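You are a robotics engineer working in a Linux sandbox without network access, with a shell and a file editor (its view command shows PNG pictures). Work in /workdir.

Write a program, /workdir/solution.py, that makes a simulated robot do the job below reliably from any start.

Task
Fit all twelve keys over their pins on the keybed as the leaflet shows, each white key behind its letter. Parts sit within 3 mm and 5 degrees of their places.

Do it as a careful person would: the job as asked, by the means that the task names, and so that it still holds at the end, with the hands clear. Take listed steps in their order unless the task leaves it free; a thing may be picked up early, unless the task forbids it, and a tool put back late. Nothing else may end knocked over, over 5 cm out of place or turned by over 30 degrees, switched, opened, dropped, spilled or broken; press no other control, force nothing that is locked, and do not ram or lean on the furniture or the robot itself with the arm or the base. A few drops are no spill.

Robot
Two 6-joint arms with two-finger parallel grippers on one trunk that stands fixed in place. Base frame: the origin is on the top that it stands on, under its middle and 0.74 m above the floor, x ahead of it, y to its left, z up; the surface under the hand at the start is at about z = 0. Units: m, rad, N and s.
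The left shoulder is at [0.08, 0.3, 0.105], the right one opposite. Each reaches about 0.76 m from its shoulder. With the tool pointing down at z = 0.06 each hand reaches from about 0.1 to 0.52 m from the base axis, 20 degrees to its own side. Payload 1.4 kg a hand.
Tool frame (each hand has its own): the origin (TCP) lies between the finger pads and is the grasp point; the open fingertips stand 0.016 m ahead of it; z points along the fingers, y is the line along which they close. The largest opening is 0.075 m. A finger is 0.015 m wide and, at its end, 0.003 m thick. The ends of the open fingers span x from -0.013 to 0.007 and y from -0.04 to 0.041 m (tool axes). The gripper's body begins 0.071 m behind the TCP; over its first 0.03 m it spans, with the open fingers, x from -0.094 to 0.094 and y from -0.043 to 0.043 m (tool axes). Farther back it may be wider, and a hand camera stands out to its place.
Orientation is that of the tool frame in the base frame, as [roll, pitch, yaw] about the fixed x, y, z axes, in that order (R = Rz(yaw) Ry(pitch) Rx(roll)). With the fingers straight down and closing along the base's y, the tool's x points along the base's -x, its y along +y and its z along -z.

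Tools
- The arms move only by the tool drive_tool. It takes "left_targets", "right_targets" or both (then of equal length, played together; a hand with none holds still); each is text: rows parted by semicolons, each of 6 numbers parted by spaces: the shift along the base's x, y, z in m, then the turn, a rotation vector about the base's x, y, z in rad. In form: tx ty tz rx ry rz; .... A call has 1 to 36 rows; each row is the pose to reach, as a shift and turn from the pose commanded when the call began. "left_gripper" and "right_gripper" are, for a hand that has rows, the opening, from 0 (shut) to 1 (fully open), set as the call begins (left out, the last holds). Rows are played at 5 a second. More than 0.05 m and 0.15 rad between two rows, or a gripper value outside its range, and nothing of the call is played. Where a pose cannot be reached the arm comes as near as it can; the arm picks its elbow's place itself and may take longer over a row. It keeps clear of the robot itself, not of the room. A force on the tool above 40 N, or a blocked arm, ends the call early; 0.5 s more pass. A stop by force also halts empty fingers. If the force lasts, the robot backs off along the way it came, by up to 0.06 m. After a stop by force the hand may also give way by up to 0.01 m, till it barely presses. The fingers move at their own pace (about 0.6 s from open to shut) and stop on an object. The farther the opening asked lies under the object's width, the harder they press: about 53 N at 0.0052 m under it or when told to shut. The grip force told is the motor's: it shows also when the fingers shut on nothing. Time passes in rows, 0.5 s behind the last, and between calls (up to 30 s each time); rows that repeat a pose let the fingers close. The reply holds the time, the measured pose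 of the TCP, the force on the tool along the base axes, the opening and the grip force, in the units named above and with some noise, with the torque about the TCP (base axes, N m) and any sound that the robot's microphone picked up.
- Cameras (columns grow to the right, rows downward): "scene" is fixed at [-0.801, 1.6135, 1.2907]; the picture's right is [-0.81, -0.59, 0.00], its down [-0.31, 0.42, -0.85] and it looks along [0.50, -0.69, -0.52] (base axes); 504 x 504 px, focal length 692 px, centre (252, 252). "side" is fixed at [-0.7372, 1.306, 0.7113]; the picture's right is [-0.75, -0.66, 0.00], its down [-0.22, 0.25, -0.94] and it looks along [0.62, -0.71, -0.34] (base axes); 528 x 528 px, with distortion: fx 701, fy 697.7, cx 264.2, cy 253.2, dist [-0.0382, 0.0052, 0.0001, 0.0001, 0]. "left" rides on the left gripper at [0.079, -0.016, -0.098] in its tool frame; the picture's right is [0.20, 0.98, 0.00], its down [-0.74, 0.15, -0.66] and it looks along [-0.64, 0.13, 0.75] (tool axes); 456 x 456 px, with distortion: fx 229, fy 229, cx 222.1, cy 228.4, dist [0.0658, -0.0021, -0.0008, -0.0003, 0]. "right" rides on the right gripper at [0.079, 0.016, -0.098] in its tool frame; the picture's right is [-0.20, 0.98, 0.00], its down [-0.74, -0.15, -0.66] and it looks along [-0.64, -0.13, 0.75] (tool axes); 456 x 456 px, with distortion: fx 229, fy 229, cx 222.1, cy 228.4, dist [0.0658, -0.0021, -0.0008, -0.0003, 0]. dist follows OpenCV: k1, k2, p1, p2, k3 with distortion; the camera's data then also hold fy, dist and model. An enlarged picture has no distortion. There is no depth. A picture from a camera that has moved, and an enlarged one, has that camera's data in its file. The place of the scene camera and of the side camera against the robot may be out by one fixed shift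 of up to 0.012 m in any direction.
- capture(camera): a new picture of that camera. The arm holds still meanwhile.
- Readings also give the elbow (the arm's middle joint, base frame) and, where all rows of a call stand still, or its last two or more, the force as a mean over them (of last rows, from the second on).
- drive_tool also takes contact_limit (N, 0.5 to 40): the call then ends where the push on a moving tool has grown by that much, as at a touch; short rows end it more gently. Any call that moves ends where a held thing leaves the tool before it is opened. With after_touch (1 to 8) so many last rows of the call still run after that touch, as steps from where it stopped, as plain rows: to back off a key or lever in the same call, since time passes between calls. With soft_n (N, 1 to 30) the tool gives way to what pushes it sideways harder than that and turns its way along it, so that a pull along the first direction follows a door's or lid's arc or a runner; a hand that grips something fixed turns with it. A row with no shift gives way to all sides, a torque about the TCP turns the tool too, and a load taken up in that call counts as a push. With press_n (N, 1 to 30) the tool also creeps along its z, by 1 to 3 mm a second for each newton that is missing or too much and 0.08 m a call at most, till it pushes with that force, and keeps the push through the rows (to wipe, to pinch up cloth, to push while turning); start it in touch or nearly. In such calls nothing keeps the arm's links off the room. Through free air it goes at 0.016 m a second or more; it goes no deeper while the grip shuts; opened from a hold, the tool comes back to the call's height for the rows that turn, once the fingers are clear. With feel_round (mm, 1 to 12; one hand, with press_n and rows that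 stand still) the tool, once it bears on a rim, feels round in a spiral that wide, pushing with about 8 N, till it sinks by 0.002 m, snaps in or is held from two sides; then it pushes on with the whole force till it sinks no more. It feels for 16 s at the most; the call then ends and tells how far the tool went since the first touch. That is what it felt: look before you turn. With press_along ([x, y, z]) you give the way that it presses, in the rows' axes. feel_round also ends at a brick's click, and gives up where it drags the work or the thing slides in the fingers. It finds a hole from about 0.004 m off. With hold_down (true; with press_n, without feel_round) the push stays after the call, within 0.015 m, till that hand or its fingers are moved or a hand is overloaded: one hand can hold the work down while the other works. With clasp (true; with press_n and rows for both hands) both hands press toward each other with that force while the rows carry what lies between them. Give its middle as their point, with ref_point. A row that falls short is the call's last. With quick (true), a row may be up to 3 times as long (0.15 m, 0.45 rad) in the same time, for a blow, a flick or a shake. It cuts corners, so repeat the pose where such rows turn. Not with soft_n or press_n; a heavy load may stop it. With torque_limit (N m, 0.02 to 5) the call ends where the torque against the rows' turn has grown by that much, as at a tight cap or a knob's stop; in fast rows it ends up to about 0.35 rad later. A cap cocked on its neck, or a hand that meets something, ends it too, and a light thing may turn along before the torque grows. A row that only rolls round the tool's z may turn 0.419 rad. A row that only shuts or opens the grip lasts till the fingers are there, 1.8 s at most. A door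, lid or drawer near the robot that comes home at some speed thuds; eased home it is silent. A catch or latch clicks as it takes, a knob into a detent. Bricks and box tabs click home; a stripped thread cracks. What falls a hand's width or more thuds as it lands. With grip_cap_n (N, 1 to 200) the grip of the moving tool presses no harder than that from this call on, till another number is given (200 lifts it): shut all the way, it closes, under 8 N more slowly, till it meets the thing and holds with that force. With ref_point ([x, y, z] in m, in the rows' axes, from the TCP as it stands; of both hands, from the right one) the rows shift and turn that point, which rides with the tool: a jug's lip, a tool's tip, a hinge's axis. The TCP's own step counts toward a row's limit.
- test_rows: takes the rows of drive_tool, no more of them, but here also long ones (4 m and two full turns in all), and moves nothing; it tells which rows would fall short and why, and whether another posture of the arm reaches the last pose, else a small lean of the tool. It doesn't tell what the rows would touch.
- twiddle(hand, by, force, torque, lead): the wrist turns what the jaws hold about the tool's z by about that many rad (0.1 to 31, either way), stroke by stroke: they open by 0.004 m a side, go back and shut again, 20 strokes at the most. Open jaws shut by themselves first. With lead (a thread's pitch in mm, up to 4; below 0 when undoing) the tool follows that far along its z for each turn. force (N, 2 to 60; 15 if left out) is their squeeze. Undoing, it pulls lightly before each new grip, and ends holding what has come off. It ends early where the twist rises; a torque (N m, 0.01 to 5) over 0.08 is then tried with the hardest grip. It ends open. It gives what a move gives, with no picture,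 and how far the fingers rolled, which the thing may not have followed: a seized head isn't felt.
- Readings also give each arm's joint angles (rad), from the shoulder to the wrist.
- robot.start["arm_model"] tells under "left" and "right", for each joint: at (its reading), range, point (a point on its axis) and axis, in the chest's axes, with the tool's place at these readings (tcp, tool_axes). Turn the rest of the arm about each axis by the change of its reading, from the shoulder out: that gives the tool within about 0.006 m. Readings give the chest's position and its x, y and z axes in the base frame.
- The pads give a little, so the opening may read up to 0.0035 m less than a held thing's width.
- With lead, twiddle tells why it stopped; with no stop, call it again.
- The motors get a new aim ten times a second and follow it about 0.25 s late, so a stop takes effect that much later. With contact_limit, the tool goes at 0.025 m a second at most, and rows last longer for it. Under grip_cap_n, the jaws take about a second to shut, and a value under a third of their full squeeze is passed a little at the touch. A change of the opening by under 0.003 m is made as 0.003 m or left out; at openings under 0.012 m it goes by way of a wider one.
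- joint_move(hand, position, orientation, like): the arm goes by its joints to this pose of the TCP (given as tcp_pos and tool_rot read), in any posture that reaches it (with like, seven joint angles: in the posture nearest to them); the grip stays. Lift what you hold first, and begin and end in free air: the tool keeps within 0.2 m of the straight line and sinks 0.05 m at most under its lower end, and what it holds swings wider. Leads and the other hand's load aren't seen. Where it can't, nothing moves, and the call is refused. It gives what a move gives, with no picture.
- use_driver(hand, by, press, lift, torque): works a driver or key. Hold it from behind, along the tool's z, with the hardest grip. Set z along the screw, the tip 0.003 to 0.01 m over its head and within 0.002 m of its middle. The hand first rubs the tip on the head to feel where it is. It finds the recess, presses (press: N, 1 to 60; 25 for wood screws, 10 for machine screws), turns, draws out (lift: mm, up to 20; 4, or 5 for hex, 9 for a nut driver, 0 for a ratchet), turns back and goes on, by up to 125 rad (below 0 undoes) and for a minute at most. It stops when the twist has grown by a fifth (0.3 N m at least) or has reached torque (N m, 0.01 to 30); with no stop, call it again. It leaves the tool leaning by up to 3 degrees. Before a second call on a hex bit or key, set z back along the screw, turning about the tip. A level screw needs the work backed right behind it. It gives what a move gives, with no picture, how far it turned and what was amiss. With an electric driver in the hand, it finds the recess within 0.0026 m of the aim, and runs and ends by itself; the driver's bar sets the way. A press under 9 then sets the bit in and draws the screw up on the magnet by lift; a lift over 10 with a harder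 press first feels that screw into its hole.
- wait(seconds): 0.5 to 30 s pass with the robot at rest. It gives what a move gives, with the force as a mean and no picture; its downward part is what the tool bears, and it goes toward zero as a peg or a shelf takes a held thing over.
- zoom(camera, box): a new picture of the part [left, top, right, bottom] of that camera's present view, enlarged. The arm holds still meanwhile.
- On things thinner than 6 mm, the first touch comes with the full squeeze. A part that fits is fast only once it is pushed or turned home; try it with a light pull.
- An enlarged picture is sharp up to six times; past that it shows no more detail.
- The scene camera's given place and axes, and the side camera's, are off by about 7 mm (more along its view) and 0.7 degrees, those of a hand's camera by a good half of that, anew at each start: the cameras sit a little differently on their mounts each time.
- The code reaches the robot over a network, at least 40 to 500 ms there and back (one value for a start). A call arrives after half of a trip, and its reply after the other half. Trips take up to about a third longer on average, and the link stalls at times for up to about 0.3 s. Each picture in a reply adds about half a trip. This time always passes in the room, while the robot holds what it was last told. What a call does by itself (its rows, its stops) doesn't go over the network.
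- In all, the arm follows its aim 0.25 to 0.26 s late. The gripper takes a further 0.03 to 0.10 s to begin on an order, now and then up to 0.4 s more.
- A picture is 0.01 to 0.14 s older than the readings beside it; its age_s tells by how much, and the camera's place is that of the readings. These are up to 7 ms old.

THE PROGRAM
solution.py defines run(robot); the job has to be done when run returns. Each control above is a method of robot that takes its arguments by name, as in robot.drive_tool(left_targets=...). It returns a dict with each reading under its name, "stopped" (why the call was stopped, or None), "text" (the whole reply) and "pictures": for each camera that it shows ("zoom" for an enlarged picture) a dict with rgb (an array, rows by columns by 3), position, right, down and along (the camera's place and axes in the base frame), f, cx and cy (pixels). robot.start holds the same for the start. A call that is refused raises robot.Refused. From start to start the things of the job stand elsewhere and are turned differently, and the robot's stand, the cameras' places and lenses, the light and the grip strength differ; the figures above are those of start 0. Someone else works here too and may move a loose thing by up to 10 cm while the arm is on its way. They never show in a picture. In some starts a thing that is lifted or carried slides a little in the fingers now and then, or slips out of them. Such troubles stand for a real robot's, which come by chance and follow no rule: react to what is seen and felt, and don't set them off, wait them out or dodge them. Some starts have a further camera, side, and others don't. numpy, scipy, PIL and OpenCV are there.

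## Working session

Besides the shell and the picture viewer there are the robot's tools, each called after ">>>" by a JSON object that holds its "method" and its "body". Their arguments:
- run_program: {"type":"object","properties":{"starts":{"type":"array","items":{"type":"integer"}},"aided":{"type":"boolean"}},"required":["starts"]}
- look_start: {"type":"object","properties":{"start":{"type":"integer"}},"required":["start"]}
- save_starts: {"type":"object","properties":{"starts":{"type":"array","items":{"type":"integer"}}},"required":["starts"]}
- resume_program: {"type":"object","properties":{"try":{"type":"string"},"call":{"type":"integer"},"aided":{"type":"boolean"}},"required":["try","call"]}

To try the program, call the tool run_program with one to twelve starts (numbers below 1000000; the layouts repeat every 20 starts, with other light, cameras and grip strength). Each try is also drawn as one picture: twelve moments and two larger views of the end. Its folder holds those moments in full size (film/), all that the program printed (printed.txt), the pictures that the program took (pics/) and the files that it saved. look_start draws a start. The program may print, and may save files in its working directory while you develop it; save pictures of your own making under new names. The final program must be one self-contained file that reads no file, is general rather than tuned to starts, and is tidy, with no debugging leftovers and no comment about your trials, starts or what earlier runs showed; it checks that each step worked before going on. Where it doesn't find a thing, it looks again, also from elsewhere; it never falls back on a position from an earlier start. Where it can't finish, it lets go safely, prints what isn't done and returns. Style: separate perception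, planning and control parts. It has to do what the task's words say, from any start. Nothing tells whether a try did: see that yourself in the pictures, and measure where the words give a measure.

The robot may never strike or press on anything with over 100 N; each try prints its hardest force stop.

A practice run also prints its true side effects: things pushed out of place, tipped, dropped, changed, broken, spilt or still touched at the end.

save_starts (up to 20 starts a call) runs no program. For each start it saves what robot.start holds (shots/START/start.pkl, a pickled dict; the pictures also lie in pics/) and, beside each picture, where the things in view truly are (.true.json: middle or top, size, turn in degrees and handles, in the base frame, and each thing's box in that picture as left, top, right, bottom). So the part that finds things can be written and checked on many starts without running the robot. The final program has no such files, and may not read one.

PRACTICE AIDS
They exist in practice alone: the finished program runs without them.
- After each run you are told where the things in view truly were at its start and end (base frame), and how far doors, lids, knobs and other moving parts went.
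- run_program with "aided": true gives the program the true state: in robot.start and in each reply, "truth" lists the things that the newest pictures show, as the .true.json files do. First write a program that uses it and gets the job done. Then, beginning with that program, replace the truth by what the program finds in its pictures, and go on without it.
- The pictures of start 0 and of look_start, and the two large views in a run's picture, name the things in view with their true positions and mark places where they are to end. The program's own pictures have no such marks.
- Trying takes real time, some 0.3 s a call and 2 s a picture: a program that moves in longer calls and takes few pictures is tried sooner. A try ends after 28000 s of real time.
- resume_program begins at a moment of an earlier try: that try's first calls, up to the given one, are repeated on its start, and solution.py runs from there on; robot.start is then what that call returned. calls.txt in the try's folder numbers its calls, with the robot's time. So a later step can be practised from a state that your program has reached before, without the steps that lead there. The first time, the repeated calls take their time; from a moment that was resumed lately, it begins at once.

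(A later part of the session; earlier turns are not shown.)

```bash
cd /workdir; cat src/a_base.py
```

```text
"""Fit the twelve keys of a piano kit over the pins of its keybed.

The hand cameras find the keybed and the keys by matching box models to the edges in their pictures. Every
such match also corrects the arm's own idea of where it is. A key is taken from above, aligned over its pins by
sight, lowered, let go and looked at again. A key that the placing hand can't reach is first laid down for it by
the other hand.

Lengths are in mm and angles in rad. Poses are 4 x 4 matrices. The world frame has the base's axes and its z = 0
on top of the kit board. A twist is a shift followed by a rotation vector.
"""
from contextlib import suppress
from dataclasses import dataclass, field, replace
from functools import cache, cached_property
from itertools import islice, permutations, product

import cv2
import numpy as np
from scipy.linalg import block_diag
from scipy.spatial.transform import Rotation

# ======================================================================================================================
# Geometry
# ======================================================================================================================

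DEG = np.pi / 180


def pose(shift=(0, 0, 0), turn=(0, 0, 0)):
    """The pose with this origin and this rotation, given as a vector or a matrix."""
    turn = np.array(turn, float)
    result = np.eye(4)
    result[:3, :3] = turn if turn.ndim == 2 else cv2.Rodrigues(turn)[0]
    result[:3, 3] = shift
    return result


def nearest_rotation(axes):
    return Rotation.from_matrix(np.transpose(axes)).as_matrix()


def flat(x, y, yaw, z=0.0):
    return pose((x, y, z), (0, 0, yaw))


def inverse(frame):
    return pose(-frame[:3, :3].T @ frame[:3, 3], frame[:3, :3].T)


def apply(frame, points):
    return np.asarray(points, float) @ frame[:3, :3].T + frame[:3, 3]


def from_twist(twist):
    return pose(twist[:3], twist[3:])


def to_twist(frame):
    return np.r_[frame[:3, 3], Rotation.from_matrix(frame[:3, :3]).as_rotvec()]


def difference(goal, start):
    """The shift and the turn from one pose to another, both along the outer frame's axes."""
    return to_twist(pose(goal[:3, 3] - start[:3, 3], goal[:3, :3] @ start[:3, :3].T))


def moved(frame, step):
    return pose(frame[:3, 3] + step[:3], from_twist(step)[:3, :3] @ frame[:3, :3])


def raised(frame, height):
    return pose((0, 0, height)) @ frame


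def between(start, goal, share):
    return moved(start, share * difference(goal, start))


def rolled(face):
    """The turn about x that brings a key's top (0), left (1), bottom (2) or right (3) face up."""
    return pose(turn=(face * np.pi / 2, 0, 0))


def heading(frame):
    return np.arctan2(frame[1, 0], frame[0, 0])


def adjoint(frame):
    """The matrix that takes a twist in this frame's axes to the outer frame's."""
    turn = frame[:3, :3]
    return np.block([[turn, np.cross(frame[:3, 3], turn.T).T], [np.zeros((3, 3)), turn]])


def unit(vectors):
    return vectors / np.maximum(np.linalg.norm(vectors, axis=-1, keepdims=True), 1e-9)


def spread(shift, degrees):
    """The covariance of a twist whose parts are uncertain by so many mm and degrees."""
    return np.diag(np.r_[np.ones(3) * shift, np.ones(3) * degrees * DEG] ** 2)


def grid(low, high, spacing):
    """The middles of the cells, about this wide, that fill a box."""
    counts = [max(1, round((b - a) / spacing)) for a, b in zip(low, high)]
    axes = [a + (b - a) * (np.arange(n) + 0.5) / n for a, b, n in zip(low, high, counts)]
    return np.stack(np.meshgrid(*axes, indexing="ij"), -1).reshape(-1, len(axes))


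def enter_blocks(normals, offsets, origins, directions):
    """For each ray and each block of six faces, how far along the ray it enters; infinite where it misses."""
    normals = normals.transpose(1, 2, 0)
    rates = directions @ normals
    meets = (offsets.T[:, None] - origins @ normals) / np.where(rates == 0, 1e-9, rates)
    near, far = np.where(rates < 0, meets, -np.inf).max(0), np.where(rates < 0, np.inf, meets).min(0)
    return np.where((near < far) & (near > 0), near, np.inf)


class Chain:
    """An arm's kinematics as its readings tell them."""

    def __init__(self, start, side):
        model = start["arm_model"][side]
        self.used = [index for index, axis in enumerate(model["axis"]) if any(axis)]
        chest = pose(np.array(start["chest position"]) * 1000, nearest_rotation(start["chest axes"]))
        self.rest = np.array(model["at"])[self.used]
        self.limits = np.array(model["range"])[self.used]
        self.axes = unit(np.array(model["axis"])[self.used] @ chest[:3, :3].T)
        self.points = apply(chest, np.array(model["point"])[self.used] * 1000)
        self.rest_tool = chest @ pose(np.array(model["tcp"]) * 1000, nearest_rotation(model["tool_axes"]))

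    def forward(self, angles):
        """The tool's pose, and its shift and turn for a unit turn of each joint."""
        frame, axes, points = np.eye(4), [], []
        for axis, point, angle in zip(self.axes, self.points, angles - self.rest):
            axes.append(frame[:3, :3] @ axis)
            points.append(apply(frame, point))
            frame = frame @ pose(point, axis * angle) @ pose(-point)
        frame = frame @ self.rest_tool
        return frame, np.c_[np.cross(axes, frame[:3, 3] - np.array(points)), axes].T

    def solve(self, goal):
        """The joint angles, in the arm's usual posture, that put the tool at the goal; None if it is too far."""
        angles = self.rest.copy()
        wanted, present = goal[:2, 3] - self.points[0, :2], self.rest_tool[:2, 3] - self.points[0, :2]
        angles[0] += self.axes[0, 2] * (np.arctan2(*wanted[::-1]) - np.arctan2(*present[::-1]))
        for _ in range(20):
            frame, slopes = self.forward(angles)
            step = np.linalg.lstsq(slopes, difference(goal, frame), rcond=None)[0]
            if np.abs(step).max() < 1e-5:
                return angles
            angles += step * min(1.0, 0.5 / np.abs(step).max())
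        return None

    def margin(self, angles):
        """How far the joints are from their ends."""
        return -1.0 if angles is None else min((angles - self.limits[:, 0]).min(), (self.limits[:, 1] - angles).min())


# ======================================================================================================================
# The kit and the gripper
# ======================================================================================================================

BOARD, FELT, IVORY, SHADED_IVORY, WOOD, EBONY, UNSEEN, OTHER = range(8)
COLOURS = np.array([(65., 98, 150), (105, 44, 56), (200, 228, 252), (135, 155, 176), (130, 126, 100), (24, 30, 42)])
BOARD_THICKNESS = 12.0


class Block:
    """A painted box with rounded edges. Its top may be set in from its front, its rear and its sides."""

    def __init__(self, x, y, z, paint, radius=0.0, taper=(0, 0, 0)):
        self.paint, self.radius = paint, radius
        self.corners = np.array(list(product(x, y, z)), float).reshape(2, 2, 2, 3)
        inset = list(product((taper[0], -taper[1]), (taper[2], -taper[2])))
        self.corners[:, :, 1, :2] += np.reshape(inset, (2, 2, 2))
        faces = np.array([self.corners.take(end, axis) for axis, end in product(range(3), range(2))])
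        normals = unit(np.cross(faces[:, 0, 1] - faces[:, 0, 0], faces[:, 1, 0] - faces[:, 0, 0]))
        self.normals = normals * np.array([1, -1, -1, 1, 1, -1])[:, None]
        self.offsets = (self.normals * faces[:, 0, 0]).sum(1)

    def ridge(self):
        """Points along the middle of the top, a little inside."""
        bottom, top = self.corners.mean(1).transpose(1, 0, 2)
        front, rear = top + 0.15 * (bottom - top)
        return np.linspace(front, rear, round((rear[0] - front[0]) / 5))[1:-1]

    def edges(self):
        """Points along the edges, each with its edge's direction and the normals of the two faces that meet there."""
        for axis, ends in product(range(3), product(range(2), repeat=2)):
            start, end = np.moveaxis(self.corners, axis, 2)[ends]
            normals = self.normals[2 * np.delete(range(3), axis) + ends]
            length = np.linalg.norm(end - start)
            count = round(length / np.clip(length / 8, 2.0, 4.0))
            for index in range(count):
                yield start + (end - start) * (index + 0.5) / count, unit(end - start), normals


class Shape:
    def __init__(self, blocks):
        self.corners = np.concatenate([block.corners.reshape(8, 3) for block in blocks])
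        self.bounds = self.corners.min(0), self.corners.max(0)
        self.size = self.bounds[1] - self.bounds[0]
        self.centre = np.mean(self.bounds, 0)
        self.hull = Block(*np.transpose(self.bounds), OTHER)
        self.normals, self.offsets, self.paint, self.radius = (
            np.array([getattr(block, name) for block in blocks]) for name in ("normals", "offsets", "paint", "radius"))
        self.cover = np.concatenate([block.ridge() for block in blocks if block.paint in (IVORY, EBONY)])
        edges = [(*edge, index) for index, block in enumerate(blocks) for edge in block.edges()]
        self.edge, self.tangent, self.edge_normals, self.edge_block = map(np.array, zip(*edges))

    def rest(self, face=0, front=0.0, rear=0.0):
        """The pose in which the shape lies along x with this face up and its ends so high above the board."""
        lowest = apply(rolled(face), self.corners)[:, 2].min()
        return pose((0, 0, front), (0, (front - rear) / self.size[0], 0)) @ raised(rolled(face), -lowest)

    def spine(self, count):
        """Points along the shape's length, halfway up."""
        return np.linspace(self.centre * (0, 1, 1), self.centre * (2, 1, 1), count)

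    def cast(self, origins, directions):
        """How far along each ray the shape is met, and at which block."""
        distance, block = np.full(len(directions), np.inf), np.zeros(len(directions), int)
        near = np.isfinite(enter_blocks(self.hull.normals[None], self.hull.offsets[None], origins, directions)[:, 0])
        entries = enter_blocks(self.normals, self.offsets, origins[near], directions[near])
        distance[near], block[near] = entries.min(1), entries.argmin(1)
        return distance, block


# A key's frame: the origin is under the middle of its front end, x points to its rear and z up.
TAIL_OFFSETS = {"C": 5.05, "D": 0.0, "E": -5.05, "F": 5.05, "G": 1.7, "A": -1.7, "B": -5.05}
BLACK = "black"
LETTER_AREA = (4.0, -9.5), (28.0, 9.5)


def white_key(offset):
    head, tail = (-11.2, 11.2), (offset - 6.1, offset + 6.1)
    return Shape([Block((0.01, 46.7), head, (19.1, 19.6), IVORY), Block((46.7, 134.8), tail, (19.1, 19.6), IVORY),
                  Block((0, 0.9), head, (0, 19.59), SHADED_IVORY), Block((0.9, 46.7), head, (0, 19.1), WOOD),
                  Block((46.7, 134.8), tail, (0, 19.1), WOOD), Block((134.8, 165), tail, (0, 18), WOOD, 0.2)])


KEY_SHAPES = {letter: white_key(offset) for letter, offset in TAIL_OFFSETS.items()}
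KEY_SHAPES[BLACK] = Shape([Block((0.05, 86), (-5.43, 5.43), (17.5, 31.65), EBONY, 0.6, taper=(5.9, 0, 0.13)),
                           Block((0, 115.9), (-5.6, 5.6), (0, 18.15), WOOD)])

# The keybed's frame: the origin is under its middle, x points away from the lettered slip and z up.
KEYBED_SHAPE = Shape([Block((-101.1, 101.1), (-104, 104), (1, 15.8), EBONY, 1.4),
                      Block((-101.1, 101.1), (84.7, 103.9), (15.8, 35.4), FELT, 2.3),
                      Block((-101.1, 101.1), (-103.9, -84.7), (15.8, 35.4), FELT, 2.3),
                      Block((-101.1, -79.1), (-84.7, 84.7), (15.8, 26.5), FELT, 0.3),
                      Block((91.6, 101.8), (-84.7, 84.7), (15.8, 34), FELT, 2.3),
                      Block((-64, -46.2), (-84.7, 84.7), (15.8, 21.85), FELT, 0.4),
                      Block((-20.9, -3.1), (-84.7, 84.7), (15.8, 21.85), FELT, 0.4),
                      Block((64.6, 82.4), (-84.7, 84.7), (15.8, 21.85), FELT, 0.4)])
# Where along a key it can be gripped; the usual place comes first and the one farthest to the rear last.
STATIONS = {kind: (45, 25, 62, 104) if kind == BLACK else (66, 88, 110, 18, 140) for kind in KEY_SHAPES}
PIN_LENGTH = 10.7
HOLES = {kind: np.array([(21.6, 0, 0), (150, offset, 0)]) for kind, offset in TAIL_OFFSETS.items()}
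HOLES[BLACK] = np.array([(15.6, 0, 0), (101, 0, 0)])


def hole_errors(kind, frame, place):
    """From a key's two holes to where they are when it lies at the place, in the place's axes."""
    return HOLES[kind] - apply(inverse(place) @ frame, HOLES[kind])


def height_over(kind, frame, place):
    return -hole_errors(kind, frame, place)[:, 2].min()


@dataclass(eq=False)
class Seat:
    name: str
    kind: str
    pose: np.ndarray


# In the leaflet's order: the white keys from C to B, then the black ones.
SEATS = [Seat(letter, letter, pose((-76.5, (3 - place) * 23.5, 22))) for place, letter in enumerate("CDEFGAB")]
SEATS += [Seat(letter + " sharp", BLACK, pose((-27.5, side, 22)))
          for letter, side in zip("CDFGA", (61.2, 32.8, -8.4, -35.25, -62.1))]

# The outline of the finger on the tool's +y side when shut, from its knuckle round the tip to its far edge.
FINGER = np.array([(5.6, 22.9, -47.9), (5.55, 7.7, -11.6), (5.4, 2.8, 16.1), (5.6, 0.1, 16.1), (-5.85, -0.1, 15.0),
                   (-53.3, 1.75, -31.7)])
FINGERTIP = 16.0
PALM = np.array(list(product((-94, -47, 0, 47, 94), (-43, 0, 43), (-68,))))
FULL_OPENING = 75.0
POINTING_DOWN = pose(turn=np.diag([-1.0, 1.0, -1.0]))
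```

```bash
cd /workdir; sed -n 1,380p src/b_see.py
```

```text
# ======================================================================================================================
# Perception
# ======================================================================================================================

# How far a body may be from where it is believed to be: along it, across it and upward.
FIXED = spread(0.01, 0.002)
ON_BOARD = spread((15, 15, 0.05), (0.03, 0.03, 6))
ON_PINS = spread((0.4, 0.3, 0.3), (0.4, 0.15, 0.15))
OVER_PINS = spread((1, 0.7, 6), (0.7, 4, 0.4))
IN_FINGERS = spread((4, 0.5, 3), (0.4, 4, 0.4))
GRIPPED = spread(0.25, 0.2)
OFFERED = spread(4, 2)
ASKEW = spread((6, 6, 1), (1, 1, 3))
ANYHOW = spread(10, (20, 10, 10))


@dataclass(eq=False)
class Body:
    """The keybed or a key. A held key's pose is in the frame of its hand's camera, with the face toward the hand."""
    kind: str
    pose: np.ndarray
    slack: np.ndarray
    seat: Seat = None
    held: bool = False
    face: int = 0

    @property
    def shape(self):
        return KEY_SHAPES.get(self.kind, KEYBED_SHAPE)

    @property
    def centre(self):
        return apply(self.pose, self.shape.centre)

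    @property
    def covariance(self):
        turn = adjoint(rolled(-self.face))
        return turn @ self.slack @ turn.T

    @property
    def loose(self):
        return self.kind in KEY_SHAPES and not self.seat and not self.held


def cast(shapes, poses, origins, directions):
    """For each ray: how far along it a shape is met, which one that is (-1: none), and the block and its paint."""
    origins, directions = np.broadcast_arrays(origins, directions)
    count = len(origins)
    distance, which, block, paint = np.full(count, np.inf), np.full(count, -1), np.full(count, 0), np.full(count, BOARD)
    for index, (shape, frame) in enumerate(zip(shapes, poses)):
        reach, part = shape.cast(apply(inverse(frame), origins), directions @ frame[:3, :3])
        near = reach < distance
        distance[near], which[near], block[near], paint[near] = reach[near], index, part[near], shape.paint[part[near]]
    return distance, which, block, paint


def room(bodies, points, direction=(0.0, 0.0, -1.0)):
    """How far each point can go this way till it meets one of the bodies or the board; below 0 if it is past that."""
    origins = points - 100 * np.array(direction)
    distance = cast([body.shape for body in bodies], [body.pose for body in bodies], origins, direction)[0]
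    return np.minimum(distance - 100, points[:, 2] / -direction[2])


def finger_outlines(opening):
    return [(FINGER + (0, opening / 2, 0)) * (1, side, 1) for side in (1, -1)]


class Picture:
    """A picture from a hand camera, with its colours balanced on the board. Points are given in the camera's frame."""

    def __init__(self, shot, usual_gain=1.4):
        rgb = np.array(shot["rgb"], np.float32)
        board = rgb[(rgb[..., 2] > 1.4 * rgb[..., 0]) & (rgb[..., 2] > 60)]
        self.gain = COLOURS[BOARD] / np.median(board, axis=0) if len(board) > 5000 else usual_gain
        self.rgb = rgb * np.float32(self.gain)
        self.focal = np.array([shot["f"], shot.get("fy", shot["f"])])
        self.middle = np.array([shot["cx"], shot["cy"]]) - 0.5
        self.distortion = shot.get("dist", np.zeros(5))
        self.hidden = np.zeros(self.rgb.shape[:2], bool)

    def project(self, points):
        k1, k2, p1, p2, k3 = self.distortion
        depth = np.maximum(points[..., 2], 1e-3)
        x, y = np.clip(points[..., 0] / depth, -9, 9), np.clip(points[..., 1] / depth, -9, 9)
        r = np.minimum(x * x + y * y, 4)
        gain = 1 + r * (k1 + r * (k2 + r * k3))
        bent = [x * gain + 2 * p1 * x * y + p2 * (r + 2 * x * x), y * gain + p1 * (r + 2 * y * y) + 2 * p2 * x * y]
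        return np.stack(bent, -1) * self.focal + self.middle

    def sample(self, pixels):
        pixels = pixels.astype(np.float32)
        return cv2.remap(self.rgb, pixels[..., 0], pixels[..., 1], cv2.INTER_CUBIC, borderMode=cv2.BORDER_REPLICATE)

    def lookup(self, image, points, outside):
        """The values of an image of this picture's size at these points."""
        column, row = np.moveaxis(np.rint(self.project(points)).astype(int), -1, 0)
        rows, columns = self.hidden.shape
        inside = (points[..., 2] > 10) & (column > 3) & (row > 3) & (column < columns - 4) & (row < rows - 4)
        return np.where(inside, image[row.clip(0, rows - 1), column.clip(0, columns - 1)], outside)

    def shows(self, points):
        return ~self.lookup(self.hidden, points, True)

    def hide_gripper(self, mount, opening):
        """Leave out of all later use what the fingers and the gripper's body cover."""
        mask = np.zeros(self.hidden.shape, np.uint8)
        parts = [list(product((6, 20), (-70, 0, 70), (-56, -85)))]
        for outline in finger_outlines(opening):
            base = [outline[0] * (1, 1.06, 1.25), outline[0] * (1, 1.06, 1), outline[3] - (0, 0, 75)]
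            parts += [outline[1:], np.vstack([outline[[0, 1, 5]], base])]
        for part in parts:
            pixels = self.project(apply(inverse(mount), part))
            cv2.fillConvexPoly(mask, cv2.convexHull(np.rint(pixels).astype(np.int32)), 1)
        mask[int(self.middle[1] + self.focal[1] / 2):] = 1
        self.hidden = cv2.dilate(mask, cv2.getStructuringElement(cv2.MORPH_ELLIPSE, (7, 7))) > 0

    @cached_property
    def paints(self):
        """The paint that each pixel seems to show."""
        red, green, blue = np.moveaxis(cv2.GaussianBlur(self.rgb, (0, 0), 0.7), -1, 0)
        dark = np.uint8((blue < 56) | ((blue < 100) & (red > 0.49 * blue) & (red < blue)))
        tests = {UNSEEN: self.hidden,
                 FELT: (red > 1.55 * green) & (red > 35),
                 WOOD: (red > blue) & (red > 35),
                 IVORY: (red > 120) & (red > 0.7 * blue),
                 EBONY: cv2.morphologyEx(dark, cv2.MORPH_OPEN, np.ones((5, 5), np.uint8)) > 0,
                 BOARD: red < 0.52 * blue}
        return np.select(list(tests.values()), list(tests), OTHER).astype(np.uint8)

    def find_edges(self, points, tangents, outward, contrasts, reach):
        """Search across each expected edge, this many pixels either way, for a step of colour as in contrasts."""
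        pixels = self.project(points)
        along = unit(self.project(points + 0.1 * tangents) - pixels)
        across = along[:, ::-1] * (1, -1)
        across *= np.sign(((self.project(points + 0.1 * outward) - pixels) * across).sum(1))[:, None]
        steps = np.arange(-reach - 4, reach + 4.1, 0.5)
        line = pixels[:, None] + steps[:, None] * across[:, None]
        profile = sum(self.sample(line + side * along[:, None]) for side in (-1.2, 0, 1.2)) / 3
        taps = np.arange(-3, 3.1, 0.5)
        kernel = taps * np.exp(-taps ** 2 / 2)
        signal = (profile * unit(contrasts)[:, None]).sum(2)
        slope = cv2.filter2D(signal, -1, kernel[None] / kernel[taps > 0].sum(), borderType=cv2.BORDER_REPLICATE)
        before, peak, after = slope[:, 7:-9], slope[:, 8:-8], slope[:, 9:-7]
        strength = np.linalg.norm(contrasts, axis=1)[:, None]
        is_peak = (peak >= before) & (peak > after) & (peak > np.maximum(0.05 * strength, 5))
        merit = is_peak * np.minimum(peak, 0.5 * strength) * np.exp(-0.5 * (steps[8:-8] / reach) ** 2)
        best = np.arange(len(points)), merit.argmax(1)
        bend = np.minimum(before[best] - 2 * peak[best] + after[best], -1e-6)
        offset = steps[8:-8][best[1]] + 0.25 * (before[best] - after[best]) / bend
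        # Blur makes the brighter side of an edge look a little wider than it is.
        inner, middle, outer = (profile[best[0], best[1] + index].mean(1) for index in (4, 8, 12))
        offset += 0.16 * np.clip((outer - inner) / (middle + 10), -1.5, 1.5)
        return Edges(self, pixels + offset[:, None] * across, across, is_peak[best])


@dataclass
class Edges:
    """Where a picture shows the edges that were searched for."""
    picture: Picture
    pixels: np.ndarray
    across: np.ndarray
    found: np.ndarray

    def misses(self, points):
        miss = ((self.picture.project(points) - self.pixels) * self.across).sum(1)
        return np.where(self.found, miss, 1e3)

    def equations(self, points, tolerance):
        """The points' misses in pixels and their slopes against a twist in the camera's frame, weighted robustly."""
        miss = self.misses(points)
        slope = np.stack([(self.misses(points + 0.05 * axis) - miss) / 0.05 for axis in np.eye(3)], 1)
        weight = self.found / (1 + (miss / tolerance) ** 2) / max(1.0, tolerance)
        return weight * miss, weight[:, None] * np.c_[slope, np.cross(points, slope)]


def fit_mount(picture, opening, nominal, mount):
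    """Move the camera on the tool till the fingers' outline lies on the picture's; tell what share of it does."""
    information = np.linalg.inv(spread(6, 0.25))
    rows = [(start + share * (end - start), unit(end - start), side)
            for outline, side in zip(finger_outlines(opening), (1, -1))
            for start, end, count in zip(outline, outline[1:], (16, 10, 2, 5, 12))
            for share in np.linspace(0.15, 0.6 if end[0] < -20 else 0.85, count)]
    outline, directions, sides = map(np.array, zip(*rows))
    contrasts = np.tile((-25.0, 5.0, 40.0), (len(outline), 1))
    for reach in (20, 14, 10, 7, 5, 3, 2, 2):
        points, tangents = apply(inverse(mount), outline), directions @ mount[:3, :3]
        outward = unit(np.cross(points, tangents)) * sides[:, None]
        edges = picture.find_edges(points, tangents, outward, contrasts, reach)
        for _ in range(3):
            miss, slope = edges.equations(apply(inverse(mount), outline), max(0.5, reach / 2))
            pull = slope.T @ miss - information @ to_twist(inverse(nominal) @ mount)
            mount = mount @ from_twist(np.linalg.solve(slope.T @ slope + information, pull))
    hits = np.abs(edges.misses(apply(inverse(mount), outline))) < 0.8
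    return mount, min(hits[sides == side].mean() for side in (1, -1))


def find_mount(picture, opening, nominal):
    """The camera's pose on the tool that fits a picture of the open fingers best, and how well it does."""
    starts = [nominal @ pose(shift) for shift in product((0, -6, 6), (0, -6, 6), (0, -9, 9))]
    return max((fit_mount(picture, opening, nominal, start) for start in starts), key=lambda fit: fit[1])


@dataclass
class Match:
    """What a picture says about the camera's pose and the bodies in view."""
    camera: np.ndarray
    covariance: np.ndarray
    poses: dict
    overall: float = 0.0  # the share of all expected edges that are there
    support: dict = field(default_factory=dict)  # the same for each body; the keybed's counts the keys on it
    evidence: dict = field(default_factory=dict)  # how many edge points were expected

    def shows(self, body):
        return self.evidence.get(body, 0) >= 25

    def confirms(self, body, needed=0.6):
        return self.shows(body) and self.support[body] >= needed

    def denies(self, body):
        return self.evidence.get(body, 0) >= 40 and self.support[body] < 0.4

    def fixed(self, without=None):
        """The bodies as they were seen, to serve as the backdrop of another match."""
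        return [replace(body, pose=frame) for body, frame in self.poses.items() if body is not without]


def is_home(seen, key):
    """Whether a match shows a key of the keybed down on its pins."""
    return seen.confirms(key, 0.7) and np.abs(hole_errors(key.kind, seen.poses[key], key.pose)).max() < 2


def expected_edges(picture, shapes, poses, count):
    """The edge points that should show of the first few shapes, which have these poses in the camera's frame.

    Each comes with its owner, its place on it, its direction, the way out, whether it bounds a face that is seen
    almost edge-on, and two colour steps to look for: one that is blind to the steps close beside it, and the plain one.
    """
    parts = []
    for index, (shape, frame) in enumerate(zip(shapes[:count], poses)):
        sight = unit(shape.edge - inverse(frame)[:3, 3])
        corner = shape.edge_normals.sum(1) / (1 + shape.edge_normals.prod(1).sum(1, keepdims=True))
        outward = unit(np.cross(sight, shape.tangent))
        outward *= np.sign((outward * corner).sum(1))[:, None]
        rounded = shape.edge + (outward - corner) * shape.radius[shape.edge_block, None]
        facing = -(sight[:, None] * shape.edge_normals).sum(2)
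        keep = (facing > 0).any(1) & picture.shows(apply(frame, shape.edge))
        grazing = (np.abs(shape.tangent[:, 0]) > 0.9) & (np.abs(sight[:, 1]) < 0.4)
        edge_on = ((facing > 0) & (facing < 0.15)).any(1)
        turn = frame[:3, :3].T
        columns = (np.full(len(keep), index), rounded, apply(frame, shape.edge), shape.tangent @ turn, outward @ turn,
                   shape.edge_block, grazing, edge_on)
        parts.append([column[keep] for column in columns])
    owner, local, points, tangents, outward, block, grazing, edge_on = map(np.concatenate, zip(*parts))
    pixel = outward * points[:, 2:] / picture.focal[0]
    rays = np.concatenate([points + step * pixel for step in (-2.5, -0.8, 0.8, 2.5, -0.1, 0.1)])
    distance, which, part, paints = (values.reshape(6, -1) for values in cast(shapes, poses, np.zeros(3), rays))
    steps = np.diff(COLOURS[paints[:4]], axis=0)
    beside = steps[[0, 2]].transpose(1, 0, 2)
    overlap = np.linalg.solve(beside @ beside.transpose(0, 2, 1) + 100 * np.eye(2), beside @ steps[1][..., None])
    blind = steps[1] - (overlap * beside).sum(1)
    keep = (which[4] == owner) & (part[4] == block) & (distance[5] > 0.99) & (np.linalg.norm(blind, axis=1) > 45)
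    keep &= ((paints[4] == paints[1]) | (paints[5] == paints[2])) & ~np.isin(paints[1:3], (IVORY, SHADED_IVORY)).all(0)
    # At a grazing angle, the side of a black key mirrors its surroundings.
    keep &= ~(grazing & (which[1] == which[2]) & (np.sort(paints[1:3], axis=0).T == (WOOD, EBONY)).all(1))
    return [values[keep] for values in (owner, local, tangents, outward, edge_on, blind, steps[1])]


def match(picture, camera, covariance, bodies, reach, start=None, backdrop=()):
    """Move the camera and the bodies, each within its uncertainty, till the models' edges lie on the picture's.

    The start may give other poses than the believed ones to begin with; the camera's stands under None. The bodies of
    the backdrop stay as they are.
    """
    priors = [camera] + [body.pose for body in bodies]
    frames = [(start or {}).get(body, prior) for body, prior in zip([None] + bodies, priors)]
    information = np.linalg.inv(block_diag(covariance, *[body.covariance for body in bodies]))
    everything = bodies + list(backdrop)

    def in_camera():
        back, poses = inverse(frames[0]), frames[1:] + [body.pose for body in backdrop]
        return [frame if body.held else back @ frame for body, frame in zip(everything, poses)]

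    def placed(owner, local):
        poses = np.array(in_camera())[owner]
        return (poses[:, :3, :3] @ local[..., None])[..., 0] + poses[:, :3, 3]

    for width in [width for width in (26, 19, 13, 8, 5, 3) if width <= reach] + [2]:
        owner, local, tangents, outward, edge_on, blind, plain = expected_edges(
            picture, [body.shape for body in everything], in_camera(), len(bodies))
        if not len(owner):
            return Match(camera, covariance, dict(zip(bodies, priors[1:])))
        edges = picture.find_edges(placed(owner, local), tangents, outward, blind, width)
        for tolerance in (width, width / 1.5, width / 2.5, width / 3):
            miss, slope = edges.equations(placed(owner, local), tolerance)
            slopes = np.zeros((len(miss), len(information)))
            for index, (body, frame) in enumerate(zip(bodies, in_camera())):
                own = owner == index
                slopes[own, :6] = 0 if body.held else -slope[own]
                slopes[own, 6 * index + 6:6 * index + 12] = slope[own] @ adjoint(frame)
            drift = np.concatenate([to_twist(inverse(prior) @ frame) for prior, frame in zip(priors, frames)])
            normal = slopes.T @ slopes + information
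            step = -np.linalg.solve(normal, slopes.T @ miss + information @ drift)
            frames = [frame @ from_twist(twist) for frame, twist in zip(frames, step.reshape(-1, 6))]
    points = placed(owner, local)
    hue = plain - np.outer(plain @ unit(COLOURS[IVORY]), unit(COLOURS[IVORY]))
    searches = [edges] + [picture.find_edges(points, tangents, outward, contrasts, 2) for contrasts in (plain, hue)]
    hit = np.any([np.abs(search.misses(points)) < 1.1 for search in searches], axis=0)
    # An edge that is missing in deep shade, or at a face that is seen almost edge-on, tells nothing.
    sides = picture.project(points)[:, None] + edges.across[:, None] * np.array([[-2], [2]])
    told = hit | ((picture.sample(sides).max((1, 2)) > 75) & ~edge_on)
    overall = hit.sum() / (told.sum() + 1)
    result = Match(frames[0], np.linalg.inv(normal)[:6, :6], dict(zip(bodies, frames[1:])), overall)
    for index, (body, frame) in enumerate(zip(bodies, in_camera())):
        lengthwise = np.abs(tangents @ frame[:3, 0]) > 0.5
        parts = [other for other, key in enumerate(bodies) if other == index or (key.seat and body.kind == "keybed")]
        groups = [hit[told & np.isin(owner, parts) & (lengthwise == kind)] for kind in (True, False)]
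        result.support[body] = min((group.sum() + 1.5) / (len(group) + 2) for group in groups)
        result.evidence[body] = sum(map(len, groups))
    return result


def is_settled(covariance):
    """Whether a camera's pose is known well enough for the nearest edges in its picture to be the right ones."""
    return np.trace(covariance[:3, :3]) < 4 ** 2


def match_scene(picture, camera, covariance, bodies):
    """The best match, trying other starts for the camera as long as many edges are missing."""
    shifts = list(np.vstack([np.eye(3), -np.eye(3)]) * 9)
    if not is_settled(covariance):
        shifts += [flat(0, 0, turn * np.pi / 4)[:3, 0] * radius for radius in (20, 34) for turn in range(8)]
    best = match(picture, camera, covariance, bodies, 13)
    for shift in shifts:
        if best.evidence and best.overall < (0.7 if is_settled(covariance) else 0.88):
            other = match(picture, camera, covariance, bodies, 13, {None: pose(shift) @ camera})
            best = other if other.overall > best.overall + 0.05 else best
    return best


def refit(picture, seen, key):
    """Amend a match for a key whose edges were only partly found, if it fits clearly better somewhere near."""
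    slack, changes = key.slack, [pose((shift, 0, 0)) for shift in (0, 4, -4, 8, -8, 12, -12)]
    if key.seat:
        slack, (front, rear) = OVER_PINS, HOLES[key.kind][:, 0]
        changes = [pose((front, 0, first), (0, (first - second) / (rear - front), 0)) @ pose((-front, 0, 0))
                   for first, second in product((0, PIN_LENGTH / 2, PIN_LENGTH), repeat=2)]
    elif key.held:
        slack, pivot = IN_FINGERS, pose(key.shape.centre) @ rolled(-key.face)
        changes += [pivot @ pose((0, 0, drop), (0, pitch * DEG, 0)) @ inverse(pivot)
                    for drop, pitch in product((0, -4), (0, 5, -5, 11, -11, 18, -18))]
    needed = seen.support.get(key, 1) + 0.1
    for change in changes:
        if needed < 0.92:
            guess = replace(key, pose=key.pose @ change, slack=slack)
            other = match(picture, seen.camera, FIXED, [guess], 5, backdrop=seen.fixed(key))
            if other.confirms(guess) and other.support[guess] > needed:
                seen.poses[key], seen.evidence[key] = other.poses[guess], other.evidence[guess]
                seen.support[key] = needed = other.support[guess]


class Template:
    """A key in one way of lying, as spots of each paint that it shows from above and a ring of spots around."""
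    SPACING, COUNT = 3.0, 29

    def __init__(self, kind, slack, face=0, front=0.0, rear=0.0):
        shape = KEY_SHAPES[kind]
        rest = shape.rest(face, front, rear)
        corners = apply(rest, shape.corners)
        spots = grid(corners.min(0)[:2] - 3 * self.SPACING, corners.max(0)[:2] + 3 * self.SPACING, self.SPACING)
        depth, which, _, paint = cast([shape], [rest], np.insert(spots, 2, 100, axis=1), (0.0, 0.0, -1.0))
        inside = which == 0
        gaps = np.linalg.norm(spots[:, None] - spots[inside], axis=2)
        nearest = np.nonzero(inside)[0][gaps.argmin(1)]
        paint, height = paint[nearest], 2 * np.rint(50 - depth[nearest] / 2)
        groups = [np.nonzero(inside & (paint == own))[0] for own in (WOOD, IVORY, EBONY)]
        groups.append(np.nonzero(np.abs(gaps.min(1) - 2 * self.SPACING) < self.SPACING / 2)[0])
        used = np.concatenate([group[np.linspace(0, len(group) - 1, self.COUNT).astype(int)]
                               for group in groups if len(group) > 20])
        end = spots[inside & (spots[:, 0] > spots[inside, 0].max() - 12)].mean(0)
        self.spots, self.inside, self.paint, self.height = spots[used] - end, inside[used], paint[used], height[used]
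```

```bash
cd /workdir; sed -n 380,720p src/b_see.py
```

```text
        self.spots, self.inside, self.paint, self.height = spots[used] - end, inside[used], paint[used], height[used]
        self.key = Body(kind, pose(np.r_[-end, 0]) @ rest, slack, face=face)
        self.end_height = height[groups[0][-1]]


STANDING = [Template(kind, ON_BOARD) for kind in ("C", "D", "E", BLACK)]


@cache
def fallen(kind):
    """Templates for a key that lies on any face, on the board or on top of other things."""
    heights = ((0, 0), (22, 0), (0, 22), (45, 0), (0, 45), (22, 22), (45, 22), (22, 45), (42, 42))
    return [Template(kind, ANYHOW, face, *ends) for ends, face in product(heights, range(4))]


def expected_paints(picture, camera, bodies):
    """The paints that a picture should show, roughly: higher blocks cover lower ones."""
    blocks = []
    for body in bodies:
        corners = apply(camera @ body.pose if body.held else body.pose, body.shape.corners).reshape(-1, 8, 3)
        blocks += zip(corners, body.shape.paint)
    image = np.full(picture.hidden.shape, BOARD, np.uint8)
    for corners, paint in sorted(blocks, key=lambda block: block[0][:, 2].max()):
        points = apply(inverse(camera), corners)
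        points = np.linspace(points, points[np.roll(range(8), 4)], 8).reshape(-1, 3)
        pixels = np.int32(np.rint(picture.project(points[points[:, 2] > 20])))
        if len(pixels):
            cv2.fillConvexPoly(image, cv2.convexHull(pixels), int(IVORY if paint == SHADED_IVORY else paint))
    return image


def widened(mask, reach):
    disc = cv2.getStructuringElement(cv2.MORPH_ELLIPSE, (2 * reach + 1, 2 * reach + 1))
    return cv2.dilate(np.uint8(mask), disc) > 0


class TopView:
    """The paints of a picture, laid out on level planes over the board, and which of them known bodies explain."""
    CELL, SPAN, MARGIN = 2.0, 560.0, 90

    def __init__(self, picture, camera, known=()):
        self.picture, self.camera, self.planes = picture, camera, {}
        expected, self.unexplained = expected_paints(picture, camera, known), picture.paints.copy()
        for paint in (FELT, IVORY, WOOD, EBONY):
            self.unexplained[widened(expected == paint, 3) & (picture.paints == paint)] = OTHER
        self.origin = camera[:2, 3] + camera[:2, 2] * 150 - self.SPAN / 2
        self.cells = np.moveaxis(np.mgrid[0:self.SPAN:self.CELL, 0:self.SPAN:self.CELL], 0, -1) + self.origin

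    def plane(self, height):
        """All the paints at this height, and the unexplained ones."""
        if height not in self.planes:
            points = apply(inverse(self.camera), np.insert(self.cells, 2, height, axis=2))
            planes = [self.picture.lookup(image, points, UNSEEN) for image in (self.picture.paints, self.unexplained)]
            self.planes[height] = [np.pad(plane, self.MARGIN, constant_values=UNSEEN) for plane in planes]
        return self.planes[height]

    def place(self, cells):
        return self.origin + (np.array(cells) - self.MARGIN) * self.CELL

    def felt_patches(self):
        """The flat pose of each patch of felt that is about as large as the keybed."""
        count, labels = cv2.connectedComponents(np.uint8(self.plane(28.0)[0] == FELT))
        boxes = [cv2.minAreaRect(np.argwhere(labels == label)) for label in range(1, count)]
        return [flat(*self.place(middle), angle * DEG) for middle, sides, angle in boxes
                if np.abs(np.array(sides) * self.CELL / KEYBED_SHAPE.size[:2] - 1).max() < 0.35]

    def candidates(self, template):
        """Keys, each with a score, that lie where the picture has the template's paints."""
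        places = np.argwhere(self.plane(template.end_height)[1] == WOOD)
        places = places[np.linalg.norm(self.place(places) - self.camera[:2, 3], axis=1) < 1.35 * self.camera[2, 3]]
        places = places[::len(places) // 2000 + 1]
        floor, fits = np.isin(self.plane(0.0)[1], (BOARD, OTHER)), []
        for inside, paint, height in zip(template.inside, template.paint, template.height):
            paints, unexplained = self.plane(height)
            fit = paints == paint if inside else floor | (unexplained == BOARD) | (unexplained == OTHER)
            fits.append(np.maximum(np.uint8(fit) * 2, paints == UNSEEN))
        fits, strides, scored = np.array(fits), np.array([len(floor), 1]), []
        for yaw in np.arange(0, 360, 3) * DEG:
            offsets = np.rint(template.spots @ flat(0, 0, yaw)[:2, :2].T / self.CELL).astype(int)
            hits = fits.ravel()[(places @ strides)[:, None] + offsets @ strides + np.arange(len(fits)) * floor.size]
            shares = hits.reshape(len(places), len(fits) // template.COUNT, template.COUNT).mean(2) / 2
            scores = (shares.min(1) + 2 * shares.mean(1)) / 3
            scored += [(scores[i], *self.place(places[i]), yaw) for i in np.argsort(-scores)[:60] if scores[i] > 0.7]
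        chosen = []
        for score, x, y, yaw in sorted(scored, reverse=True):
            if all(np.hypot(x - other[1], y - other[2]) > 20 for other in chosen):
                chosen.append((score, x, y, yaw))
        return [(score, replace(template.key, pose=flat(*place) @ template.key.pose)) for score, *place in chosen]


def glyph(ink):
    """The inked part of an image at a standard size, for comparing letters."""
    rows, columns = np.nonzero(ink > 0.5)
    ink = ink[rows.min():rows.max() + 1, columns.min():columns.max() + 1]
    ink = cv2.GaussianBlur(cv2.resize(np.float32(ink), (20, 26), interpolation=cv2.INTER_AREA), (0, 0), 1.0)
    return unit(ink.ravel() - ink.mean())


GLYPHS = {letter: glyph(cv2.putText(np.zeros((99, 99), np.uint8), letter, (9, 85), cv2.FONT_HERSHEY_SIMPLEX, 3, 1, 9))
          for letter in TAIL_OFFSETS}


def read_letter(picture, frame):
    """The letter on the head of a white key at this pose in the camera's frame; None if it isn't clear."""
    (front, right), (rear, left) = LETTER_AREA
    spots = np.moveaxis(np.mgrid[rear:front:-0.25, left:right:-0.25], 0, -1)
    points = apply(frame, np.insert(spots, 2, KEY_SHAPES["D"].size[2], axis=2))
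    if picture.shows(points).mean() < 0.97:
        return None
    grey = picture.sample(picture.project(points)).mean(2)
    dark, light = np.percentile(grey, (4, 70))
    ink = np.clip((light - grey) / max(light - dark, 1), 0, 1)
    _, labels, stats, middles = cv2.connectedComponentsWithStats(np.uint8(ink > 0.5))
    central = np.abs(middles / ink.shape[::-1] - 0.5).max(1) < 0.3
    wanted = [label for label in np.nonzero(central & (stats[:, cv2.CC_STAT_AREA] > 60))[0] if label]
    if dark > 0.75 * light or not wanted:
        return None
    seen = glyph(ink * cv2.dilate(np.uint8(np.isin(labels, wanted)), np.ones((7, 7), np.uint8)))
    (best, letter), (second, _) = sorted(((seen @ sample, name) for name, sample in GLYPHS.items()), reverse=True)[:2]
    return letter if best > max(0.7, second + 0.05) else None


def cover_is_right(picture, camera, key):
    """Whether a key's ivory or ebony has hardly anywhere a paint that shade wouldn't give it."""
    frame = inverse(camera) @ key.pose
    points = apply(frame, key.shape.cover)
    expected, seen = cast([key.shape], [frame], np.zeros(3), points)[3], picture.lookup(picture.paints, points, UNSEEN)
    wrong = (expected == EBONY) & np.isin(seen, (IVORY, WOOD)) | (expected == IVORY) & np.isin(seen, (BOARD, WOOD))
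    return wrong.mean() < 0.2


def is_buried(key, bodies):
    """Whether a good part of a key's length would lie within other bodies."""
    return (room(bodies, apply(key.pose, key.shape.spine(20)) + (0, 0, 4)) < 0).mean() > 0.25


def recognise(picture, seen, key, known):
    """Fit a guessed key to a matched picture and read its letter; tell how well it fits, or 0 unless it is whole."""
    for reach in (13, 8):
        fitted = match(picture, seen.camera, seen.covariance, [key], reach, backdrop=known)
        key.pose, frame = fitted.poses[key], inverse(fitted.camera) @ fitted.poses[key]
        key.face = round(np.arctan2(*key.pose[2, 1:3]) / (np.pi / 2)) % 4
        if key.kind != BLACK and key.face == 0:
            key.kind = read_letter(picture, frame)
        if not key.kind or not fitted.confirms(key, 0.2):
            return 0.0
    ends = key.shape.corners[np.abs(key.shape.corners[:, 0] - key.shape.centre[0]) > key.shape.centre[0] - 1]
    whole = picture.shows(apply(frame, ends)).all() and fitted.evidence[key] >= 60
    return fitted.support[key] if whole and cover_is_right(picture, fitted.camera, key) else 0.0


def new_keys(picture, seen, templates):
    """The keys that a matched picture shows besides the known ones."""
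    known = seen.fixed()
    view, resting = TopView(picture, seen.camera, known), [body for body in known if not body.held]
    guesses = sorted((guess for template in templates for guess in view.candidates(template)), key=lambda g: -g[0])
    guesses = [key for _, key in guesses if not is_buried(key, resting)][:40]
    fits, new = {key: recognise(picture, seen, key, known) for key in guesses}, []
    for key in sorted(guesses, key=lambda key: -fits[key] - 0.05 * (key.slack is ON_BOARD)):
        if fits[key] >= 0.85 and not is_buried(key, resting + new):
            new.append(key if key.slack is ON_BOARD else replace(key, slack=ASKEW))
    return new


class Calibration:
    """A running estimate of where an arm's tool and camera truly are for given joint readings.

    Its state is the base's shift, the six joint offsets, and a twist at the tool that fades as the arm moves on.
    """
    PASSING = spread(1.2, 0.25)

    def __init__(self, chain, mount):
        self.chain, self.mount = chain, mount
        self.state = np.r_[0, 0, -BOARD_THICKNESS, np.zeros(12)]
        self.last_angles = chain.rest
        self.doubt()

    def doubt(self):
        """Trust the estimate no more than at first, till the keybed has been found."""
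        self.covariance = np.diag(np.r_[40, 40, 5, np.array([3, 1.5, 1.5, 3, 3, 3]) * DEG, np.zeros(6)] ** 2)
        self.covariance[9:, 9:] = self.PASSING
        self.anchored = False

    def tool(self, angles, state=None):
        state = self.state if state is None else state
        return pose(state[:3]) @ self.chain.forward(angles + state[3:9])[0] @ from_twist(state[9:])

    def angles(self, tool):
        """The joint readings at which the tool is truly at this pose, or None."""
        angles = self.chain.solve(pose(-self.state[:3]) @ tool @ inverse(from_twist(self.state[9:])))
        return None if angles is None else angles - self.state[3:9]

    def predict(self, angles):
        """The camera's pose at these joint readings, and its covariance."""
        keep = 0.8 * np.exp(-np.linalg.norm(angles - self.last_angles) / 0.3)
        fade = np.r_[np.ones(9), np.full(6, keep)]
        self.state, self.last_angles = self.state * fade, angles
        self.covariance *= np.outer(fade, fade)
        self.covariance[9:, 9:] += (1 - keep ** 2) * self.PASSING
        camera, slopes = self.linearised()
        return camera, slopes @ self.covariance @ slopes.T

    def linearised(self):
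        camera = self.tool(self.last_angles) @ self.mount
        nudged = [self.tool(self.last_angles, self.state + nudge) @ self.mount for nudge in np.eye(15) * 1e-5]
        return camera, np.array([to_twist(inverse(camera) @ other) / 1e-5 for other in nudged]).T

    def correct(self, seen):
        """Take over what a match says about the camera whose pose was last predicted."""
        for _ in range(3):
            camera, slopes = self.linearised()
            expected = slopes @ self.covariance @ slopes.T
            gain = self.covariance @ slopes.T @ np.linalg.inv(expected)
            self.state = self.state + gain @ to_twist(inverse(camera) @ seen.camera)
        self.covariance -= gain @ (expected - seen.covariance) @ gain.T
        self.anchored = True


class Ground:
    """A map of where the board has been seen to be bare, and where something unknown has been seen on it."""
    CELL, ORIGIN = 3.0, np.array([0.0, -660.0])

    def __init__(self):
        self.cells = np.insert(np.moveaxis(np.mgrid[:220, :440], 0, -1) * self.CELL + self.ORIGIN, 2, 0, axis=2)
        self.paint = np.full(self.cells.shape[:2], UNSEEN)

    def update(self, picture, seen):
        covered = widened(expected_paints(picture, seen.camera, seen.fixed()) != BOARD, 5)
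        near = np.linalg.norm(self.cells - seen.camera[:3, 3], axis=2) < 2 * seen.camera[2, 3]
        points = apply(inverse(seen.camera), self.cells[near])
        paint = picture.lookup(np.where(covered, UNSEEN, picture.paints), points, UNSEEN)
        self.paint[near] = np.where(np.isin(paint, (BOARD, WOOD, IVORY)), paint, self.paint[near])

    def index(self, points):
        return np.rint((points[..., :2] - self.ORIGIN) / self.CELL).astype(int).clip(0, np.array(self.paint.shape) - 1)

    def clearance(self, bodies, points):
        """How far these points are from the bodies and from wherever else the board isn't known to be bare."""
        unknown = widened(~widened(self.paint == BOARD, 6), 6)
        taken = np.uint8(unknown | widened(~widened(~np.isin(self.paint, (WOOD, IVORY)), 1), 1))
        for body in bodies:
            for corners in apply(body.pose, body.shape.corners).reshape(-1, 8, 3):
                cv2.fillConvexPoly(taken, cv2.convexHull(np.int32(self.index(corners)[:, ::-1])), 1)
        distance = cv2.distanceTransform(1 - taken, cv2.DIST_L2, 5) * self.CELL
        return distance[tuple(np.moveaxis(self.index(points), -1, 0))]


class Scene:
    """Where the keybed and the keys are believed to be."""

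    def __init__(self):
        self.keybed = None
        self.keys = []
        self.last_seen = {}
        self.ground = Ground()

    def resting(self, without=None):
        return [body for body in [self.keybed] + self.keys if body not in (None, without) and not body.held]

    def loose(self, kind):
        return [key for key in self.keys if key.kind == kind and key.loose]

    def occupant(self, seat):
        return next((key for key in self.keys if key.seat is seat), None)

    def place_of(self, seat):
        return self.keybed.pose @ seat.pose

    def missing(self, kind):
        """How many keys of a kind aren't known."""
        return sum(seat.kind == kind for seat in SEATS) - sum(key.kind == kind for key in self.keys)

    def drop(self, key):
        self.keys = [other for other in self.keys if other is not key]

    def lose(self, key):
        """Give up a key's pose, but remember where to look for it."""
        self.drop(key)
        self.last_seen[key.kind] = key.centre

    def admit(self, new):
        """Take in keys that have just been found. If that makes too many, the nearest like one has moved here."""
        for key in new:
            if self.missing(key.kind) <= 0:
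                stale = [other for other in self.loose(key.kind) if other not in new]
                if not stale:
                    continue
                self.drop(min(stale, key=lambda other: np.linalg.norm(other.centre - key.centre)))
            self.keys.append(key)

    def locate_keybed(self, picture, camera, covariance):
        """Search the picture for the keybed, and return the camera's pose as the keybed tells it, or None."""
        found = []
        for patch, quarter in product(TopView(picture, camera).felt_patches(), range(4)):
            guess = Body("keybed", patch @ flat(0, 0, quarter * np.pi / 2), ON_BOARD)
            seated = [replace(key, pose=guess.pose @ key.seat.pose, slack=ON_BOARD) for key in self.keys if key.seat]
            seen = match(picture, camera, covariance, [guess] + seated, 26)
            if seen.confirms(guess) and seen.evidence[guess] > 250:
                found.append((seen.support[guess], seen.poses[guess], seen.camera))
        if not found:
            return None
        _, frame, camera = max(found, key=lambda entry: entry[0])
        self.keybed = self.keybed or Body("keybed", flat(*frame[:2, 3], heading(frame)), FIXED)
        return self.keybed.pose @ inverse(frame) @ camera

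    def update(self, picture, calibration, angles, load=None, focus=(), templates=()):
        """Bring the scene and an arm's calibration in line with a new picture, and return the match.

        The keys in focus are searched for more widely, and the templates tell which unknown keys to search for.
        """
        camera, covariance = calibration.predict(angles)
        loads = [load] if load else []
        if calibration.anchored:
            seen = match_scene(picture, camera, covariance, self.resting() + loads)
        elif (start := self.locate_keybed(picture, camera, covariance)) is not None:
            seen = match(picture, camera, covariance, self.resting() + loads, 13, {None: start})
        else:
            return Match(camera, covariance, {})
        in_view = seen.evidence.get(self.keybed, 0)
        if in_view > 250 and not seen.confirms(self.keybed, 0.45):
            calibration.doubt()
        if in_view > 60 and not is_settled(covariance) and not seen.confirms(self.keybed, 0.8):
            return Match(camera, covariance, {})
        for key in focus:
            refit(picture, seen, key)
        gone = [key for key in self.keys if key.loose and seen.denies(key)]
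        for key in gone:
            self.lose(key)
            del seen.poses[key]
        if templates or gone:
            self.admit(new_keys(picture, seen, templates or STANDING))
            seen = match(picture, camera, covariance, self.resting() + loads, 3, {None: seen.camera, **seen.poses})
        if any(seen.confirms(body) for body in self.resting()) and (in_view <= 250 or seen.confirms(self.keybed, 0.45)):
            calibration.correct(seen)
        for key in self.keys:
            if key.loose and (seen.confirms(key, 0.4) if key in focus else seen.confirms(key, 0.85)):
                key.pose = seen.poses[key]
        self.ground.update(picture, seen)
        return seen
```

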